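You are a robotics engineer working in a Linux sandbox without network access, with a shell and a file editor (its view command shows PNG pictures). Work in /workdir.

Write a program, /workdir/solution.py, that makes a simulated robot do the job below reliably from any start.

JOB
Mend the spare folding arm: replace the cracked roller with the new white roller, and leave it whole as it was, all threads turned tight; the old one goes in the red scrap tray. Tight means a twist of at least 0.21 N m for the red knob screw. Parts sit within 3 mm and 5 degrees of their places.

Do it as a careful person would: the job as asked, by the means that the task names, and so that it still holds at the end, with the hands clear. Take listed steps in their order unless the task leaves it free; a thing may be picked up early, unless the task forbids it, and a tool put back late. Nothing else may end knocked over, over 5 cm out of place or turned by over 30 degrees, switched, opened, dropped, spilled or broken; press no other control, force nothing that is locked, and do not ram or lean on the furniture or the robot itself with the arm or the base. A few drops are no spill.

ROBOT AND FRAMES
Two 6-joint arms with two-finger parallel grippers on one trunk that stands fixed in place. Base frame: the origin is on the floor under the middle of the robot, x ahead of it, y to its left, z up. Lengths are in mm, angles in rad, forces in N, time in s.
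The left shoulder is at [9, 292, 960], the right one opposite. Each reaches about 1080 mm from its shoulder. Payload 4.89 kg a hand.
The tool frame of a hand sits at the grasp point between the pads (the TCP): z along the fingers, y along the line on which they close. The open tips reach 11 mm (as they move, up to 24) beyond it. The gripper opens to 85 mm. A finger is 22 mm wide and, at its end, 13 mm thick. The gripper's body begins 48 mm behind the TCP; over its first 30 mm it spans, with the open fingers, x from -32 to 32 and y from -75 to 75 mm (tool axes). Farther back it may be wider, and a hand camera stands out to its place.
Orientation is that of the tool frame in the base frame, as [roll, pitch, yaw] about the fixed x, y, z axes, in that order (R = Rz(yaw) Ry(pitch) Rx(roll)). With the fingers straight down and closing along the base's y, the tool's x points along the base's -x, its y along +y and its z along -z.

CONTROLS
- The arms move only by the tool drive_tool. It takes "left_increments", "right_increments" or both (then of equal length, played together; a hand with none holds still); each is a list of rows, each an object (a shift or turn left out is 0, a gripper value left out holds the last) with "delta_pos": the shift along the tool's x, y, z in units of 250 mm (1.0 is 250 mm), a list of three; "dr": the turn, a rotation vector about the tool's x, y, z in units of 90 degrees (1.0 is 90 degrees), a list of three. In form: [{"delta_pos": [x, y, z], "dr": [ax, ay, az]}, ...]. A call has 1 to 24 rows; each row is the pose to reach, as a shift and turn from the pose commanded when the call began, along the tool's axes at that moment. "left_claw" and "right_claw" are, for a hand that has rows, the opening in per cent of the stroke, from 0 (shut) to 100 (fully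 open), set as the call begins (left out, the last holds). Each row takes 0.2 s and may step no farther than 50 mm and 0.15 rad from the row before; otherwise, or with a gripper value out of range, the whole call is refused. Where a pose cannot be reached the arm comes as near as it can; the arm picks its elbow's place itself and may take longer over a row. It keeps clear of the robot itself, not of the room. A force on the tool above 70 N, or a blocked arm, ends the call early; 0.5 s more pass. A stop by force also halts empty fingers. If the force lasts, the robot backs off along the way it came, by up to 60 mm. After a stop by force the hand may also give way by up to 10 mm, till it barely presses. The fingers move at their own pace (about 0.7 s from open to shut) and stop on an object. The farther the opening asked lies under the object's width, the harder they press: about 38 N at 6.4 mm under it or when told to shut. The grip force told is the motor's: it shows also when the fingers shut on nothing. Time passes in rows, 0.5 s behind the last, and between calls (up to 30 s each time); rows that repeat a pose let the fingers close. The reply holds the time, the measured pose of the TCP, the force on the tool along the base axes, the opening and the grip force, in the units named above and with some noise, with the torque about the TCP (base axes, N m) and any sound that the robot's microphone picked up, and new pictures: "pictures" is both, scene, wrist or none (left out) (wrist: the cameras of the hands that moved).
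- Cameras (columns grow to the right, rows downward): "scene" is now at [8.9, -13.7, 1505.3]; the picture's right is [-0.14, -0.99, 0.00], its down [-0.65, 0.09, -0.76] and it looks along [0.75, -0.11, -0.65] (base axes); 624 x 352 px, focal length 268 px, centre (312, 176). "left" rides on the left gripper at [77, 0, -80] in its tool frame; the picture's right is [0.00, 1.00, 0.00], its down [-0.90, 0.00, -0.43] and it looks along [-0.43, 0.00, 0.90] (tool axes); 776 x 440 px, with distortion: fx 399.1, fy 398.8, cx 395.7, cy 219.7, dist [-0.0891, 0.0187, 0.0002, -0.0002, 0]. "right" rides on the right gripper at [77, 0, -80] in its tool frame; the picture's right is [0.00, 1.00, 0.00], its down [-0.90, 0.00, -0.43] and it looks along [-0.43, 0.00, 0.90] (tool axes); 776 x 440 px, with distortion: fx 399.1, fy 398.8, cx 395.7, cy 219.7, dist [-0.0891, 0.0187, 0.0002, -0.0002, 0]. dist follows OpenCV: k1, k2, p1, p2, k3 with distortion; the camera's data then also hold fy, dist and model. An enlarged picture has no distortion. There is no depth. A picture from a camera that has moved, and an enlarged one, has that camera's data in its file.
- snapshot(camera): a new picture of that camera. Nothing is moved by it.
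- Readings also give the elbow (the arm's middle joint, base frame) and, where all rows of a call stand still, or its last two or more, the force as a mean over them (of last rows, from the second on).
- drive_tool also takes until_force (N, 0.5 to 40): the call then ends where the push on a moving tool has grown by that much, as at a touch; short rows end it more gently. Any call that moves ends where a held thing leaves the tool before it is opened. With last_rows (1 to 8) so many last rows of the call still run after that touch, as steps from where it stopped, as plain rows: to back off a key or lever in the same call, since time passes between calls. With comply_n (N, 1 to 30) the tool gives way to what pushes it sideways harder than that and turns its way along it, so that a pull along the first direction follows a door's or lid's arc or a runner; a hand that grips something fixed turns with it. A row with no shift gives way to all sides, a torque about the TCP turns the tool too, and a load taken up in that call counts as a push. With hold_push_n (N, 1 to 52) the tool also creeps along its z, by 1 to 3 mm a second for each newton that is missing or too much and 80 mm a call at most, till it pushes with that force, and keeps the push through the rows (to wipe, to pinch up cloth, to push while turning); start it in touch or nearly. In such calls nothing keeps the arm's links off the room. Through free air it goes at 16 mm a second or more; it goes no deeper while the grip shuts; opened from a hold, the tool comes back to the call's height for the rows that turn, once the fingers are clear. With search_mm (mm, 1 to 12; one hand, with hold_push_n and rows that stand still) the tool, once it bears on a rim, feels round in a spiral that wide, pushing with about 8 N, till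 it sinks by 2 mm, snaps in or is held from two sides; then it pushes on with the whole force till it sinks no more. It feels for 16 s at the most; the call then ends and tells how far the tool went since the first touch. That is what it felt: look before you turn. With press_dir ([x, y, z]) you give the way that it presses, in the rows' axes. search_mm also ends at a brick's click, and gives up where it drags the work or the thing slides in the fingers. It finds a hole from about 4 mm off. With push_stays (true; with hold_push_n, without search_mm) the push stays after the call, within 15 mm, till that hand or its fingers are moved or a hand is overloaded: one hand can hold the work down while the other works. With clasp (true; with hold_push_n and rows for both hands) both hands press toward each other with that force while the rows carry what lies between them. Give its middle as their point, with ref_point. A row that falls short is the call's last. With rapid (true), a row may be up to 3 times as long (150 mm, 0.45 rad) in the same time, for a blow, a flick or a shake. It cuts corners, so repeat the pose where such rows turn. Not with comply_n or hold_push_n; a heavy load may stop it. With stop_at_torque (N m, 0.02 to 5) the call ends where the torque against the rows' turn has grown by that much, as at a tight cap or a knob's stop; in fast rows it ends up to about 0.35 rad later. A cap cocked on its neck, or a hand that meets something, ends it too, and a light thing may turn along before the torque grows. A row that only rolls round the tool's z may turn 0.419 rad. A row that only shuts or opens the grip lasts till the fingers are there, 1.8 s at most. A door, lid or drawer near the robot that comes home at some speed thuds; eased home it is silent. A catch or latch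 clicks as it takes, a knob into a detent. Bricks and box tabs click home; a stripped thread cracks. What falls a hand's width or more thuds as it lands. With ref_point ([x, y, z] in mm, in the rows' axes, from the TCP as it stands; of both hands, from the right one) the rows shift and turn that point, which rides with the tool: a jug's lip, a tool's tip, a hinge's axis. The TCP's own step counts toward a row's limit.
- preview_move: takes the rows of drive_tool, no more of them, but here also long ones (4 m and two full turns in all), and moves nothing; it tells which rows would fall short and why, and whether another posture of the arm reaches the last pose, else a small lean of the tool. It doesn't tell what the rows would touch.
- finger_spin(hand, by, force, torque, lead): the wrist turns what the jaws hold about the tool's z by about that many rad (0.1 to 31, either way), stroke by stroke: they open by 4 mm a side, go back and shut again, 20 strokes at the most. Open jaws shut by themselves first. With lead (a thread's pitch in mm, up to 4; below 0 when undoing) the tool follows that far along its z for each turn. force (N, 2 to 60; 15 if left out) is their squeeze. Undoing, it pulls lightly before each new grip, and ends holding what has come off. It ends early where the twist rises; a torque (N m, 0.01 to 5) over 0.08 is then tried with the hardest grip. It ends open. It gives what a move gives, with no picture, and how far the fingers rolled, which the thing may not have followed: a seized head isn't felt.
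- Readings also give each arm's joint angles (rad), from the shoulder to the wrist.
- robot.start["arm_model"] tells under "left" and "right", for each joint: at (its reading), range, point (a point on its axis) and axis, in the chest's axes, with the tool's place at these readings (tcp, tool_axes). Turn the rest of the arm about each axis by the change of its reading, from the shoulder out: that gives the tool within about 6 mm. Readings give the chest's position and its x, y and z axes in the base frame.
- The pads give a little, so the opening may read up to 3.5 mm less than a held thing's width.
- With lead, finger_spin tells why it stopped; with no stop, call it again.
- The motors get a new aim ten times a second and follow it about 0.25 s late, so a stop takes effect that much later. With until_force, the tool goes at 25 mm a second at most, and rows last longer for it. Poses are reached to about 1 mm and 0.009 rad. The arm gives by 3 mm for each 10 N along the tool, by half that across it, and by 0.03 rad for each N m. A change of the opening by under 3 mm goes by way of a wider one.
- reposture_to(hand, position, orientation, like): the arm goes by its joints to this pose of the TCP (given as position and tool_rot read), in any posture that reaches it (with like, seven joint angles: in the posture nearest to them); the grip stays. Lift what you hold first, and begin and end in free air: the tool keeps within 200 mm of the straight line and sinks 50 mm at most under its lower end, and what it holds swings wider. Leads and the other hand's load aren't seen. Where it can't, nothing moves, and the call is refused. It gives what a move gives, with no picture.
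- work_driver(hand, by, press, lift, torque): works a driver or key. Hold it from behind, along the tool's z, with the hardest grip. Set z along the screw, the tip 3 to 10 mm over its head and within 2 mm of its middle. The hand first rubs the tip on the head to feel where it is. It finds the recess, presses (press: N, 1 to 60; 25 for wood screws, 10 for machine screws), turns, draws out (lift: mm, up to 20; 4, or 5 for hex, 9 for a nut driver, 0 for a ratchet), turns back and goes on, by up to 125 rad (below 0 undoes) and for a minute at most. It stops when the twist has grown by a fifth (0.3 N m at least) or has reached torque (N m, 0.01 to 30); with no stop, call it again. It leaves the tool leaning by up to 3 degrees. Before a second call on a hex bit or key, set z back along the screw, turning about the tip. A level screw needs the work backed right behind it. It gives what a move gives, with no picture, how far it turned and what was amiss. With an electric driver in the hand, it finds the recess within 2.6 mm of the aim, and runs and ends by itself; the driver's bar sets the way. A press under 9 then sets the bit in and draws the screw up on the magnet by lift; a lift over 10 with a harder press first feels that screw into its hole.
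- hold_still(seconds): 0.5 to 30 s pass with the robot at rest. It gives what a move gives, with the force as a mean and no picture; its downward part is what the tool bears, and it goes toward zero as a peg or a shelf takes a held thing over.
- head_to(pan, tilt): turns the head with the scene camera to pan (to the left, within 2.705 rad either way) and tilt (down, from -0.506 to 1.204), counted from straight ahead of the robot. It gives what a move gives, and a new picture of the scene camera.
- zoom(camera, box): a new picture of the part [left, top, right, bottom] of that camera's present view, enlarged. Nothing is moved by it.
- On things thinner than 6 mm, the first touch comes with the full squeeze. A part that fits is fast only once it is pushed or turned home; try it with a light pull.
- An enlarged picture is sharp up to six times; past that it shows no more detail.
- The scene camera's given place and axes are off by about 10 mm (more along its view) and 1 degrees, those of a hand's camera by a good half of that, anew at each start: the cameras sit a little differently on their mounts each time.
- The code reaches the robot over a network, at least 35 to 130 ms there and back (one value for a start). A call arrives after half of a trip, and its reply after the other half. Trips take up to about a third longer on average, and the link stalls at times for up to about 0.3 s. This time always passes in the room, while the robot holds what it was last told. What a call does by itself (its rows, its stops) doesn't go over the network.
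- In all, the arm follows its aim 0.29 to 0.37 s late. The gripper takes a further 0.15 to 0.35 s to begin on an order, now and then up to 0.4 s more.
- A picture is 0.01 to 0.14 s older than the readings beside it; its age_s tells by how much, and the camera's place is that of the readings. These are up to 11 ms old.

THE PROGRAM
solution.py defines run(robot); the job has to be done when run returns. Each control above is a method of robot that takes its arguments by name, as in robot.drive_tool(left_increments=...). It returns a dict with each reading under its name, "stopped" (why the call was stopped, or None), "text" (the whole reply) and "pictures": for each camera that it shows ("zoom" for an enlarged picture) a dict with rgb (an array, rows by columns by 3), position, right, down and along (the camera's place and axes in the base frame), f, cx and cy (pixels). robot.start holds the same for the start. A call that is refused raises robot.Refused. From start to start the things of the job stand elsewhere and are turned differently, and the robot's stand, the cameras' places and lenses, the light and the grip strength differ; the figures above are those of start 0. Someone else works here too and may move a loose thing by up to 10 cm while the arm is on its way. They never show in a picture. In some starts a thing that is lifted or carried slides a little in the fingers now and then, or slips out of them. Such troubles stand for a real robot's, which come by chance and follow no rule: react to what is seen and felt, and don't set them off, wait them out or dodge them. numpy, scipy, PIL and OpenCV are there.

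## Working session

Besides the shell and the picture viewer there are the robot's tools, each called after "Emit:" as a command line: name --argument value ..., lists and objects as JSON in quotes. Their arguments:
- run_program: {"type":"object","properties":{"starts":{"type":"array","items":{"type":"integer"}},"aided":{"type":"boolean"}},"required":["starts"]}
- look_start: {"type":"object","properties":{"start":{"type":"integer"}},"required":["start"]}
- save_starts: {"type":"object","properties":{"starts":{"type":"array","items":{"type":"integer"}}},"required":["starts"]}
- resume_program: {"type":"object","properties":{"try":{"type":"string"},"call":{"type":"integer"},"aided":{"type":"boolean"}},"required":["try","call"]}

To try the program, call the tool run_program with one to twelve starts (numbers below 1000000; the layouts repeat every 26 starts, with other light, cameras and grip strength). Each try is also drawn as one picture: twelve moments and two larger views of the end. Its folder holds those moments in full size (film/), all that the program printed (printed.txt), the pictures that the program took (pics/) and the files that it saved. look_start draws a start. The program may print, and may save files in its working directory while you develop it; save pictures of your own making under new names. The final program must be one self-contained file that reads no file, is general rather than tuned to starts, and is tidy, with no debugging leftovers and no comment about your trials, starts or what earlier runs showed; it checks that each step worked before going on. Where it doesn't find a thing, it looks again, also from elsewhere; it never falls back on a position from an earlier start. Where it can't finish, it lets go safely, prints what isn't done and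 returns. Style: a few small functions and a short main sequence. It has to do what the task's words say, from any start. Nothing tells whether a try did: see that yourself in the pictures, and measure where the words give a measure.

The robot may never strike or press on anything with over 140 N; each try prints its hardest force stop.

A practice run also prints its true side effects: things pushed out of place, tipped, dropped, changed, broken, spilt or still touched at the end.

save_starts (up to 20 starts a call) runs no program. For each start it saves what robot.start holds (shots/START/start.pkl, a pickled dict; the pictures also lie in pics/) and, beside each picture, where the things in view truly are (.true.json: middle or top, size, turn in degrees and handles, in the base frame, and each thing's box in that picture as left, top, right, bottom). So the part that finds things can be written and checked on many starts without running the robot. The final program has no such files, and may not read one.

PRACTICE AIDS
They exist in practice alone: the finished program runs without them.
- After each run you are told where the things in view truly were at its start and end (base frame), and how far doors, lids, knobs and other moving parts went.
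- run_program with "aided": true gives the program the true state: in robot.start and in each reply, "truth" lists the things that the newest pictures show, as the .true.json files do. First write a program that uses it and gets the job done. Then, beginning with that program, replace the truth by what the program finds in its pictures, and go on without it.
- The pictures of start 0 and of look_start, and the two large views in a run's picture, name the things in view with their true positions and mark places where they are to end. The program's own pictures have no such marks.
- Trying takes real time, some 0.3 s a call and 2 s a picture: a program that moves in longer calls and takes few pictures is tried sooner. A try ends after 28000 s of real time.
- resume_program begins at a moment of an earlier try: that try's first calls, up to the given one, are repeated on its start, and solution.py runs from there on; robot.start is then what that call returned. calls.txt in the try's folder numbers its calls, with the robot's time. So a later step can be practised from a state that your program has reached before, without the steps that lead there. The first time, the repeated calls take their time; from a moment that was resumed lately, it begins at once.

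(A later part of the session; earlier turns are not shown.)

```bash
cd /workdir; ls; ls dev runs; cat dev/motion.py; cat dev/vis.py; cat dev/cam.py; cat dev/mont.py
```

```text
dev
pics
runs
shots
solution.py
start0
dev:
__pycache__
base.py
cam.py
mont.py
motion.py
ortho.py
vis.py

runs:
003_start0
004_start0
005_start0
006_start5
007_start25
008_start25
009_start12
009_start21
009_start25
009_start5
010_start12
010_start21
010_start25
010_start5
011_start10
011_start13
011_start21
011_start31
011_start36
011_start39
011_start47
011_start5
import numpy as np, cv2, sys, pickle
from scipy.spatial.transform import Rotation

UP = np.array([0., 0., 1.])
FLIP = np.diag([-1., 1., -1.])

def rot(v):
    return cv2.Rodrigues(np.asarray(v, float))[0]
def rotvec(R):
    return Rotation.from_matrix(R).as_rotvec()
def wrap(a):
    return (a + np.pi) % (2 * np.pi) - np.pi
def down(yaw=0., lean=0.):
    """Fingers down; yaw 0 has the camera on the robot's side; lean swings the fingertips away from the camera."""
    return rot(UP * yaw) @ rot([0, -lean, 0]) @ FLIP
def split(R):
    """R as a tilt (level rotation vector) after a yaw"""
    axis = np.cross(-UP, R[:, 2]); s = np.linalg.norm(axis)
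    tilt = axis * np.arctan2(s, -R[2, 2]) / max(s, 1e-9)
    M = rot(-tilt) @ R
    return tilt, np.arctan2(-M[0, 1], M[1, 1])

class Hand:
    def __init__(s, robot, name):
        s.robot, s.name = robot, name
        st = robot.start
        s.model = st.get('arm_model', None)
        if s.model is None: s.model = pickle.load(open('/workdir/shots/0/start.pkl','rb'))['arm_model']
        s.model = {k: np.array(v, float) for k, v in s.model[name].items()}
        s.chest = np.array(st['chest position'])
        s.read(st)
    def read(s, rep):
        n = s.name + '_'
        s.rep = rep
        s.p = np.array(rep[n + 'position'], float)
        s.R = Rotation.from_euler('xyz', rep[n + 'tool_rot']).as_matrix()
        s.q = np.array(rep[n + 'joint angles'], float)
        s.force, s.torque, s.gap = np.array(rep[n + 'force']), np.array(rep[n + 'wrist_torque']), rep[n + 'finger_gap']
        return rep
    def chain(s, q):
        m = s.model
        R, t, pts, axes = np.eye(3), s.chest.copy(), [], []
        for a, c, d in zip(m['axis'], m['point'], q - m['at']):
            pts.append(R @ c + t); axes.append(R @ a)
            R = R @ rot(a * d)
            t = pts[-1] - R @ c
        return R @ m['tcp'] + t, R @ m['tool_axes'].T, np.array(pts), np.array(axes)
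    def joints(s, p, R, bend=0.2):
        q = s.model['at'].copy()
        q[6] += wrap(split(R)[1] - split(s.model['tool_axes'].T)[1]) * s.model['axis'][6][2]
        for i in range(40):
            tp, tR, pts, axes = s.chain(q)
            err = np.r_[(p - tp) / 500, rotvec(R @ tR.T)]
            if np.linalg.norm(err) < 1e-4:
                q[6] = wrap(q[6])
                lo, hi = s.model['range'].T
                ok = np.all(np.delete((q > lo + 0.08) & (q < hi - 0.08), 2)) and q[3] > bend
                return q if ok else None
            J = np.c_[np.cross(axes, tp - pts) / 500, axes].T
            dq = J.T @ np.linalg.solve(J @ J.T + 1e-4 * np.eye(6), err)
            q += dq * min(1, 0.5 / np.abs(dq).max())
            q[3] = max(q[3], 0.02)
        return None
    def drive(s, rows, claw=None, **kw):
        args = {s.name + '_increments': [dict(delta_pos=(np.array(d) / 250).tolist(), dr=(np.array(w) / (np.pi / 2)).tolist()) for d, w in rows]}
        if claw is not None: args[s.name + '_claw'] = float(np.clip(claw / 0.85, 0, 100))
        return s.read(s.robot.drive_tool(**args, **kw))
    def go(s, p, R=None, claw=None, step=45., rest=0, **kw):
        p = np.array(p, float); R = s.R if R is None else R
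        q = s.joints(p, R, 0.)
        for attempt in range(6):
            (t0, y0), (t1, y1) = split(s.R), split(R)
            turn = wrap(y1 - y0)
            if q is not None:
                want = (q - s.q)[[0, 6]] @ s.model['axis'][[0, 6], 2]
                turn += 2 * np.pi * np.round((want - turn) / (2 * np.pi))
            n = int(max(np.linalg.norm(p - s.p) / step, (abs(turn) + np.linalg.norm(t1 - t0)) / 0.145)) + 1
            ks = (list(np.arange(1, n + 1) / n) + [1.] * rest)
            rows = [(s.R.T @ (p - s.p) * k, rotvec(s.R.T @ rot(t0 + (t1 - t0) * k) @ down(y0 + turn * k))) for k in ks[:24]]
            rep = s.drive(rows, claw, **(kw if len(ks) <= 24 else {k: v for k, v in kw.items() if k != 'pictures'}))
            if rep['stopped'] or len(ks) <= 24: break
        return rep
    def settle(s, p, R=None, tol=0.4, n=5, **kw):
        for i in range(n):
            s.go(p, R, rest=1, **kw)
            if np.linalg.norm((s.p - p)[:2]) < tol and abs(s.p[2] - p[2]) < 0.8: break
    def grip(s, claw, n=5):
        return s.drive([((0, 0, 0), (0, 0, 0))] * n, claw)
    def roll(s, by, claw=None, wait=0, lead=0., **kw):
        n = int(abs(by) / 0.41) + 1
        return s.drive([((0, 0, 0), (0, 0, 0))] * wait + [((0, 0, lead * k / n), (0, 0, by * k / n)) for k in range(1, n + 1)], claw, **kw)
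    def snap(s):
        return s.robot.snapshot(camera=s.name)['pictures'][s.name]
    def aim(s, target, dist, R):
        return np.array(target) - R @ (np.array([-0.43, 0, 0.903]) * dist + [77., 0, -80])

def quiet():
    sys.stdout=open('log.txt','w',buffering=1)
def truth(rep,name):
    return [t for t in rep['truth'] if t['name']==name]
def tr(rep,*names):
    for t in rep.get('truth',[]):
        if any(n in t['name'] for n in names): print('     *',t['name'],t.get('centre'),t.get('yaw'),t.get('tilt'))
def show(a,tag=''):
    r=a.rep;n=a.name
    t,y=split(a.R)
    print(tag,r['clock'],r[n+'_position'],'tilt',np.round(t[:2],3),'yaw %.3f q7 %.2f'%(y,a.q[6]),'F',r[n+'_force'],'T',r[n+'_wrist_torque'],'gap',r[n+'_finger_gap'],r[n+'_gripper_force'],(r['stopped'] or '')[:70])
    known=('clock','left_','right_','chest','head','stopped')
    ex=[l for l in r['text'].split('\n') if not l.startswith(known) and 'joints allow' not in l and not l.startswith('truth')]
    if ex: print('     ',ex)
import numpy as np, cv2, json, glob, sys
from scipy.optimize import least_squares
from scipy.ndimage import map_coordinates, gaussian_filter1d
sys.path.insert(0,'/workdir/dev')
from motion import rot, rotvec, UP
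from cam import load
np.set_printoptions(precision=2,suppress=True,linewidth=160)

class View:
    def __init__(s, pic, mount=np.zeros(6)):
        s.rgb = np.asarray(pic['rgb'], np.float32)
        s.K = np.array([[pic['f'], 0, pic['cx']], [0, pic.get('fy', pic['f']), pic['cy']], [0, 0, 1.]])
        s.dist = np.array(pic.get('dist', np.zeros(5)), float)
        u, _, vt = np.linalg.svd(np.array([pic['right'], pic['down'], pic['along']], float).T)
        s.R0, s.p0 = u @ vt, np.array(pic['position'], float)
        s.set(mount)
    def set(s, mount):
        s.R, s.p = s.R0 @ rot(mount[3:6]), s.p0 + s.R0 @ mount[:3]
        return s
    def project(s, P):
        c = (np.asarray(P, float) - s.p) @ s.R
        x, y = c[..., 0] / c[..., 2], c[..., 1] / c[..., 2]
        k1, k2, p1, p2, k3 = s.dist
        r = x * x + y * y
        g = 1 + r * (k1 + r * (k2 + r * k3))
        x, y = x * g + 2 * p1 * x * y + p2 * (r + 2 * x * x), y * g + p1 * (r + 2 * y * y) + 2 * p2 * x * y
        return np.stack([s.K[0, 0] * x + s.K[0, 2], s.K[1, 1] * y + s.K[1, 2]], -1)
    def rays(s, uv):
        n = cv2.undistortPointsIter(np.array(uv, float).reshape(-1, 1, 2), s.K, s.dist, None, None, (3, 20, 1e-6)).reshape(-1, 2)
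        return np.c_[n, np.ones(len(n))] @ s.R.T
    def on_level(s, uv, z):
        r = s.rays(uv)
        return s.p + r * (z - s.p[2]) / r[:, 2:]
    def ortho(s, x0, x1, y0, y1, z, res):
        X, Y = np.meshgrid(np.arange(x1, x0, -res), np.arange(y1, y0, -res), indexing='ij')
        uv = s.project(np.stack([X, Y, X * 0 + z], -1)).astype(np.float32)
        return cv2.remap(s.rgb, uv[..., 0], uv[..., 1], cv2.INTER_CUBIC)

def edges(feat, uv, n, reach):
    """offset along n of the strongest fall of feat"""
    t = np.arange(-reach - 2, reach + 2.01, 0.25)
    at = uv[:, None] + t[None, :, None] * n[:, None]
    prof = map_coordinates(feat, [at[..., 1], at[..., 0]], order=1, mode='constant', cval=np.nan)
    g = -gaussian_filter1d(prof, 3, axis=1, order=1, mode='nearest')[:, 6:-6] * 4
    t = t[6:-6]
    g = np.nan_to_num(g)
    k = g[:, 1:-1].argmax(1) + 1; i = np.arange(len(k))
    a, b, c = g[i, k - 1], g[i, k], g[i, k + 1]
    return t[k] + 0.25 * np.clip((a - c) / (2 * (a - 2 * b + c) - 1e-9), -1, 1), b

def triangle(v):
    r, g, b = np.moveaxis(v.rgb, 2, 0)
    yel = np.minimum(r, g) - b
    mask = ((yel > 0.45 * g) & (g > 60) & (g > 0.65 * r)).astype(np.uint8)
    best = None
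    for c in cv2.findContours(mask, cv2.RETR_EXTERNAL, cv2.CHAIN_APPROX_NONE)[0]:
        a = cv2.contourArea(c)
        if a < 200: continue
        ta, t = cv2.minEnclosingTriangle(c.astype(np.float32))
        if a / ta > 0.88 and (best is None or a > best[0]): best = a, t.reshape(3, 2).astype(float)
    if best is None: return None
    t = best[1]
    lines = []
    for i in range(3):
        a, b_ = t[i], t[(i + 1) % 3]
        n = np.array([b_[1] - a[1], a[0] - b_[0]]); n /= np.linalg.norm(n)
        n *= np.sign(n @ (a - t.mean(0)))
        uv = a + np.linspace(0.15, 0.85, 25)[:, None] * (b_ - a)
        off, _ = edges(r + g, uv, np.tile(n, (25, 1)), 3)
        rays = v.rays(uv + off[:, None] * n) @ v.R
        lines.append(np.linalg.svd(rays)[2][-1])
    c = np.array([np.cross(lines[i - 1], lines[i]) for i in range(3)]); c /= c[:, 2:]
    return v.project(c @ v.R.T + v.p)

def calibrate(views, verbose=True):
    obs = []
    for v in views:
        t = triangle(v)
        if t is None: continue
        P = v.on_level(t, 828)
        ang = np.arctan2(*(P - P.mean(0))[:, 1::-1].T)
        obs.append((v, t[np.argsort((ang + 0.5) % (2 * np.pi))]))
    P0 = obs[0][0].on_level(obs[0][1], 828)
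    def res(x):
        P = x[6:15].reshape(3, 3); out = []
        for v, t in obs:
            uv = v.set(x).project(P); d = uv - uv.mean(0)
            out.append((uv + x[15] * d / np.linalg.norm(d, axis=1)[:, None] - t).ravel())
        return np.r_[np.concatenate(out), x[:3] / 60, x[3:6] / 0.1, x[15] * 0.2]
    f = least_squares(res, np.r_[np.zeros(6), P0.ravel(), 0], x_scale=np.r_[np.ones(3), np.ones(3) * .003, np.ones(10)])
    if verbose: print(len(obs), 'rms', np.sqrt(np.mean(f.fun[:-7] ** 2)).round(3), 'mount', f.x[:3], np.degrees(f.x[3:6]), 'bias', f.x[15].round(2))
    return f.x[:6], f.x[6:15].reshape(3, 3), f
import numpy as np, cv2, json
def load(path):
    path=path.rsplit('.',1)[0] if path.endswith(('.png','.json')) else path
    d=json.load(open(path+'.json'))
    for k in('position','right','down','along','dist'):
        if k in d: d[k]=np.array(d[k],float)
    d['rgb']=cv2.imread(path+'.png')[:,:,::-1].copy()
    return d
def K(p): return np.array([[p['f'],0,p['cx']],[0,p.get('fy',p['f']),p['cy']],[0,0,1.]])
def rays(p,uv):
    n=cv2.undistortPoints(np.array(uv,float).reshape(-1,1,2),K(p),p.get('dist',np.zeros(5))).reshape(-1,2)
    return n[:,:1]*p['right']+n[:,1:]*p['down']+p['along']
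def onz(p,uv,z):
    r=rays(p,uv); return p['position']+r*((z-p['position'][2])/r[:,2:])
import sys
from PIL import Image, ImageDraw
def mont(files, out, cols=2, scale=1.0):
    ims=[Image.open(f).convert('RGB') for f in files]
    ims=[im.resize((int(im.width*scale),int(im.height*scale)),Image.LANCZOS) for im in ims]
    W=max(i.width for i in ims);H=max(i.height for i in ims)
    rows=(len(ims)+cols-1)//cols
    m=Image.new('RGB',(W*cols,H*rows))
    for i,im in enumerate(ims):
        m.paste(im,((i%cols)*W,(i//cols)*H)); ImageDraw.Draw(m).text(((i%cols)*W+3,(i//cols)*H+3),'/'.join(files[i].split('/')[-3::2]),fill=(255,255,0))
    m.save(out)
if __name__=='__main__':
    mont(sys.argv[4:],sys.argv[1],int(sys.argv[2]),float(sys.argv[3]))
```

```bash
cd /workdir; cat solution.py; nproc; free -g; cat shots/0/pics/*scene.true.json 2>/dev/null | head -c 5000; ls shots/0 shots/0/pics
```

```text
import sys; sys.path.insert(0,'/workdir/dev')
from motion import *
def yaw_for(R,q7): return split(R.R)[1]+R.q[6]-q7
def undo(R,k):
    yaw=yaw_for(R,2.9)
    R.go([k[0],k[1],880],down(yaw),claw=45)
    R.settle([k[0],k[1],853.5],down(yaw))
    for i in range(10):
        R.roll(-2.9-R.q[6],claw=0,wait=4)
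        if i>=6:
            z=R.p[2]
            R.go(R.p+[0,0,8],step=2,until_force=4)
            if not R.rep['stopped']: return
            R.go([k[0],k[1],z])
        R.roll(2.9-R.q[6],claw=42,wait=3)
        R.go([k[0],k[1],853.5+min(6,0.92*(i+1))],down(split(R.R)[1]))
def near(R,name):
    ts=truth(R.rep,name)
    if ts:
        t=min(ts,key=lambda t:np.linalg.norm(t['centre']-R.p))
        print('     in hand',name,np.round(R.R.T@(t['centre']-R.p),1),t['yaw'],t['tilt'],'at',t['centre'])
def pick(R,p,yaw,gap,name):
    R.go([R.p[0],R.p[1],890]);R.go([p[0],p[1],890],down(yaw),claw=gap)
    R.go([p[0],p[1],p[2]+40],down(yaw),rest=2,pictures='wrist');near(R,name)
    R.settle(p,down(yaw));R.grip(0);show(R,'picked '+name)
    R.go(R.p+[0,0,10],step=3);R.go([p[0],p[1],895],rest=2,pictures='wrist');show(R,'lifted');near(R,name)
def put(R,p,yaw,gap,name,above=12):
    R.go([p[0],p[1],895],down(yaw),rest=1)
    R.settle([p[0],p[1],p[2]+above],down(yaw));R.go(R.p,rest=1,pictures='wrist');show(R,'over');near(R,name)
    R.go([p[0],p[1],p[2]-4],down(yaw),step=2.5,until_force=5);show(R,'down, want %.1f'%p[2])
    if R.p[2]>p[2]+2.5:
        R.drive([((0,0,0),(0,0,0))]*2,hold_push_n=10,search_mm=4);show(R,'search')
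    R.grip(gap,4);R.go([p[0],p[1],890],rest=1,pictures='wrist');near(R,name)
def screw_in(R,k,mode):
    yaw=yaw_for(R,-2.9)
    R.go([k[0],k[1],895],down(yaw));R.settle([k[0],k[1],875],down(yaw));R.go(R.p,rest=1,pictures='wrist');show(R,'over');near(R,'red knob screw')
    R.go([k[0],k[1],852],down(yaw),step=2,until_force=4);show(R,'in')
    z=R.p[2]
    for i in range(10):
        R.roll(2.9-R.q[6],claw=0,wait=4,stop_at_torque=0.15);show(R,'turn')
        if R.rep['stopped']: break
        R.roll(-2.9-R.q[6],claw=42,wait=3)
        R.go([k[0],k[1],max(853,z-0.92*(i+1))],down(split(R.R)[1]))
    R.grip(0,4);show(R,'hold')
    if mode==0:
        R.read(R.robot.finger_spin(hand='right',by=3,torque=0.3,lead=1.0));show(R,'spin')
    if mode:
        R.roll(-1.-R.q[6],claw=42,wait=3);R.grip(0)
        for i in range(25):
            R.drive([((0,0,0),(0,0,0.04))]*4);show(R,'step')
            if abs(R.torque[2])>(0.3 if mode==1 else 0.6): break
    R.grip(45,4);R.go([k[0],k[1],890],rest=1,pictures='wrist');near(R,'red knob screw')
def run(robot):
    quiet()
    st=robot.start
    L,R=Hand(robot,'left'),Hand(robot,'right')
    knobs=sorted([np.array(t['centre']) for t in truth(st,'red knob screw')],key=lambda p:-p[1])
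    b=truth(st,'screw block')[0]; u=np.array([np.cos(np.radians(b['yaw'])),np.sin(np.radians(b['yaw'])),0])
    holes=[np.array(b['centre'])+u*k*55 for k in(-1,0,1)]
    rest=truth(st,'cheek rest')[0];white=np.array(truth(st,'white roller')[0]['centre'])
    L.go([450,500,1100],down());R.go([450,-600,1100],down())
    k0=knobs[0]*[1,1,0]
    knobs=[k0,k0+[82.6,-137.8,0],k0+[88.6,-244.8,0]]
    rep=robot.head_to(pan=float(np.arctan2(k0[1]-130,k0[0])),tilt=0.72)
    robot.zoom(camera='scene',box=[312-150,176-85,312+150,176+85])
    tri=k0+[44,-74,828]
    for yaw,lean,dist,off in [(0,0,250,(0,-40,0)),(0,-0.3,170,(0,0,0)),(1.3,0,180,(0,0,0)),(0.6,0.35,200,(0,40,0)),(-1.3,0,180,(0,0,0)),(-0.4,0.4,200,(0,-50,0))]:
        Rm=down(yaw,lean);p=R.aim(tri+off,dist,Rm)
        R.go(p,Rm,rest=2,pictures='wrist')
    R.go([k0[0],k0[1],900],down())
    for k,h in zip(knobs,holes):
        R.go([k[0],k[1],895],down(),claw=45)
        undo(R,k)
        R.go([k[0],k[1],895],rest=1,pictures='wrist');show(R,'out');near(R,'red knob screw')
        put(R,[h[0],h[1],790],0,45,'red knob screw',25)
    g=k0+[89.7,-169.5,839]; gy=np.pi/2-0.025
    pick(R,g,gy,80,'black cheek plate')
    ry=np.radians(rest['yaw']); u=np.array([np.cos(ry),np.sin(ry),0]);v=np.array([-u[1],u[0],0])
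    c=np.array(rest['centre'])*[1,1,0]+u*16+v*20+[0,0,773]
    c-=v*20
    put(R,c,ry,80,'black cheek plate',15)
    spot=white*[1,1,0]+[0,70 if white[1]>k0[1] else -70,0]; spot2=k0+[30,90,0]
    robot.zoom(camera='scene',box=[312-150,176-85,312+150,176+85])
    pick(R,k0+[0,0,834.5],-0.9,45,'brass spacer ring');put(R,spot+[0,0,765.5],0,45,'brass spacer ring')
    pick(R,k0+[0,0,810],-0.9,55,'cracked roller')
    t=np.array(truth(st,'scrap')[0]['top']);R.go([t[0]-20,t[1]-20,860],down(0));R.go([t[0]-20,t[1]-20,792],down(0),step=5,until_force=5);R.grip(55);R.go(R.p+[0,0,80],rest=1,pictures='wrist');near(R,'cracked roller')
    robot.zoom(camera='scene',box=[312-150,176-85,312+150,176+85])
    pick(R,white+[0,0,21],0,60,'white roller');put(R,k0+[0,0,810],-0.9,55,'white roller',64)
    pick(R,spot+[0,0,765.5],0,45,'brass spacer ring');put(R,k0+[0,0,834.5],-0.9,45,'brass spacer ring',24)
    pick(R,c,ry,80,'black cheek plate');put(R,g,gy,80,'black cheek plate',12)
    for i,(k,h) in enumerate(zip(knobs,holes)):
        pick(R,[h[0],h[1],789.5],0,45,'red knob screw')
        screw_in(R,k,i)
    R.go([k0[0]-80,k0[1]-120,1000],down(),rest=1,pictures='wrist')
2
               total        used        free      shared  buff/cache   available
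Mem:               3           0           3           0           0           3
Swap:              0           0           0
{"time_s": 0.0, "things": [{"name": "white roller", "centre": [770.0, -98.0, 760.0], "size": [41.0, 41.0, 40.0], "yaw": -19.0, "tilt": 0, "foot_top_z": [740.0, 780.0], "box": [295, 187, 305, 201]}, {"name": "brass spacer ring", "centre": [865.0, -100.0, 815.0], "size": [30.0, 30.0, 12.0], "yaw": -90.0, "tilt": 0, "foot_top_z": [809.0, 821.0]}, {"name": "black cheek plate", "centre": [915.0, -244.0, 825.0], "size": [331.0, 142.0, 6.0], "yaw": -90.0, "tilt": 0, "foot_top_z": [822.0, 828.0], "box": [293, 145, 364, 170]}, {"name": "red knob screw", "centre": [865.0, -100.0, 831.0], "size": [30.0, 30.0, 34.0], "yaw": -90.0, "tilt": 0, "foot_top_z": [814.0, 848.0], "box": [294, 160, 301, 167]}, {"name": "red knob screw", "centre": [948.0, -238.0, 831.0], "size": [30.0, 30.0, 34.0], "yaw": -90.0, "tilt": 0, "foot_top_z": [814.0, 848.0], "box": [323, 146, 330, 153]}, {"name": "red knob screw", "centre": [954.0, -345.0, 831.0], "size": [30.0, 30.0, 34.0], "yaw": -90.0, "tilt": 0, "foot_top_z": [814.0, 848.0], "box": [347, 144, 353, 150]}, {"name": "cracked roller", "centre": [865.0, -100.0, 789.0], "size": [41.0, 41.0, 40.0], "yaw": -90.0, "tilt": 0, "foot_top_z": [769.0, 809.0], "box": [293, 169, 303, 180]}, {"name": "scrap", "top": [835.0, 63.0, 744.0], "size": [124.0, 104.0], "yaw": -58.0}, {"name": "red scrap tray", "centre": [835.0, 63.0, 760.0], "size": [130.0, 110.0, 40.0], "yaw": -58.0, "tilt": 0, "foot_top_z": [740.0, 780.0], "box": [239, 172, 279, 203]}, {"name": "screw block", "centre": [824.0, -327.0, 752.0], "size": [160.0, 44.0, 24.0], "yaw": -77.0, "tilt": 0, "foot_top_z": [740.0, 764.0], "box": [332, 172, 371, 191]}]}shots/0:
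pics
start.pkl

shots/0/pics:
000_left.json
000_left.png
000_left.true.json
000_right.json
000_right.png
000_right.true.json
000_scene.json
000_scene.png
000_scene.true.json
```

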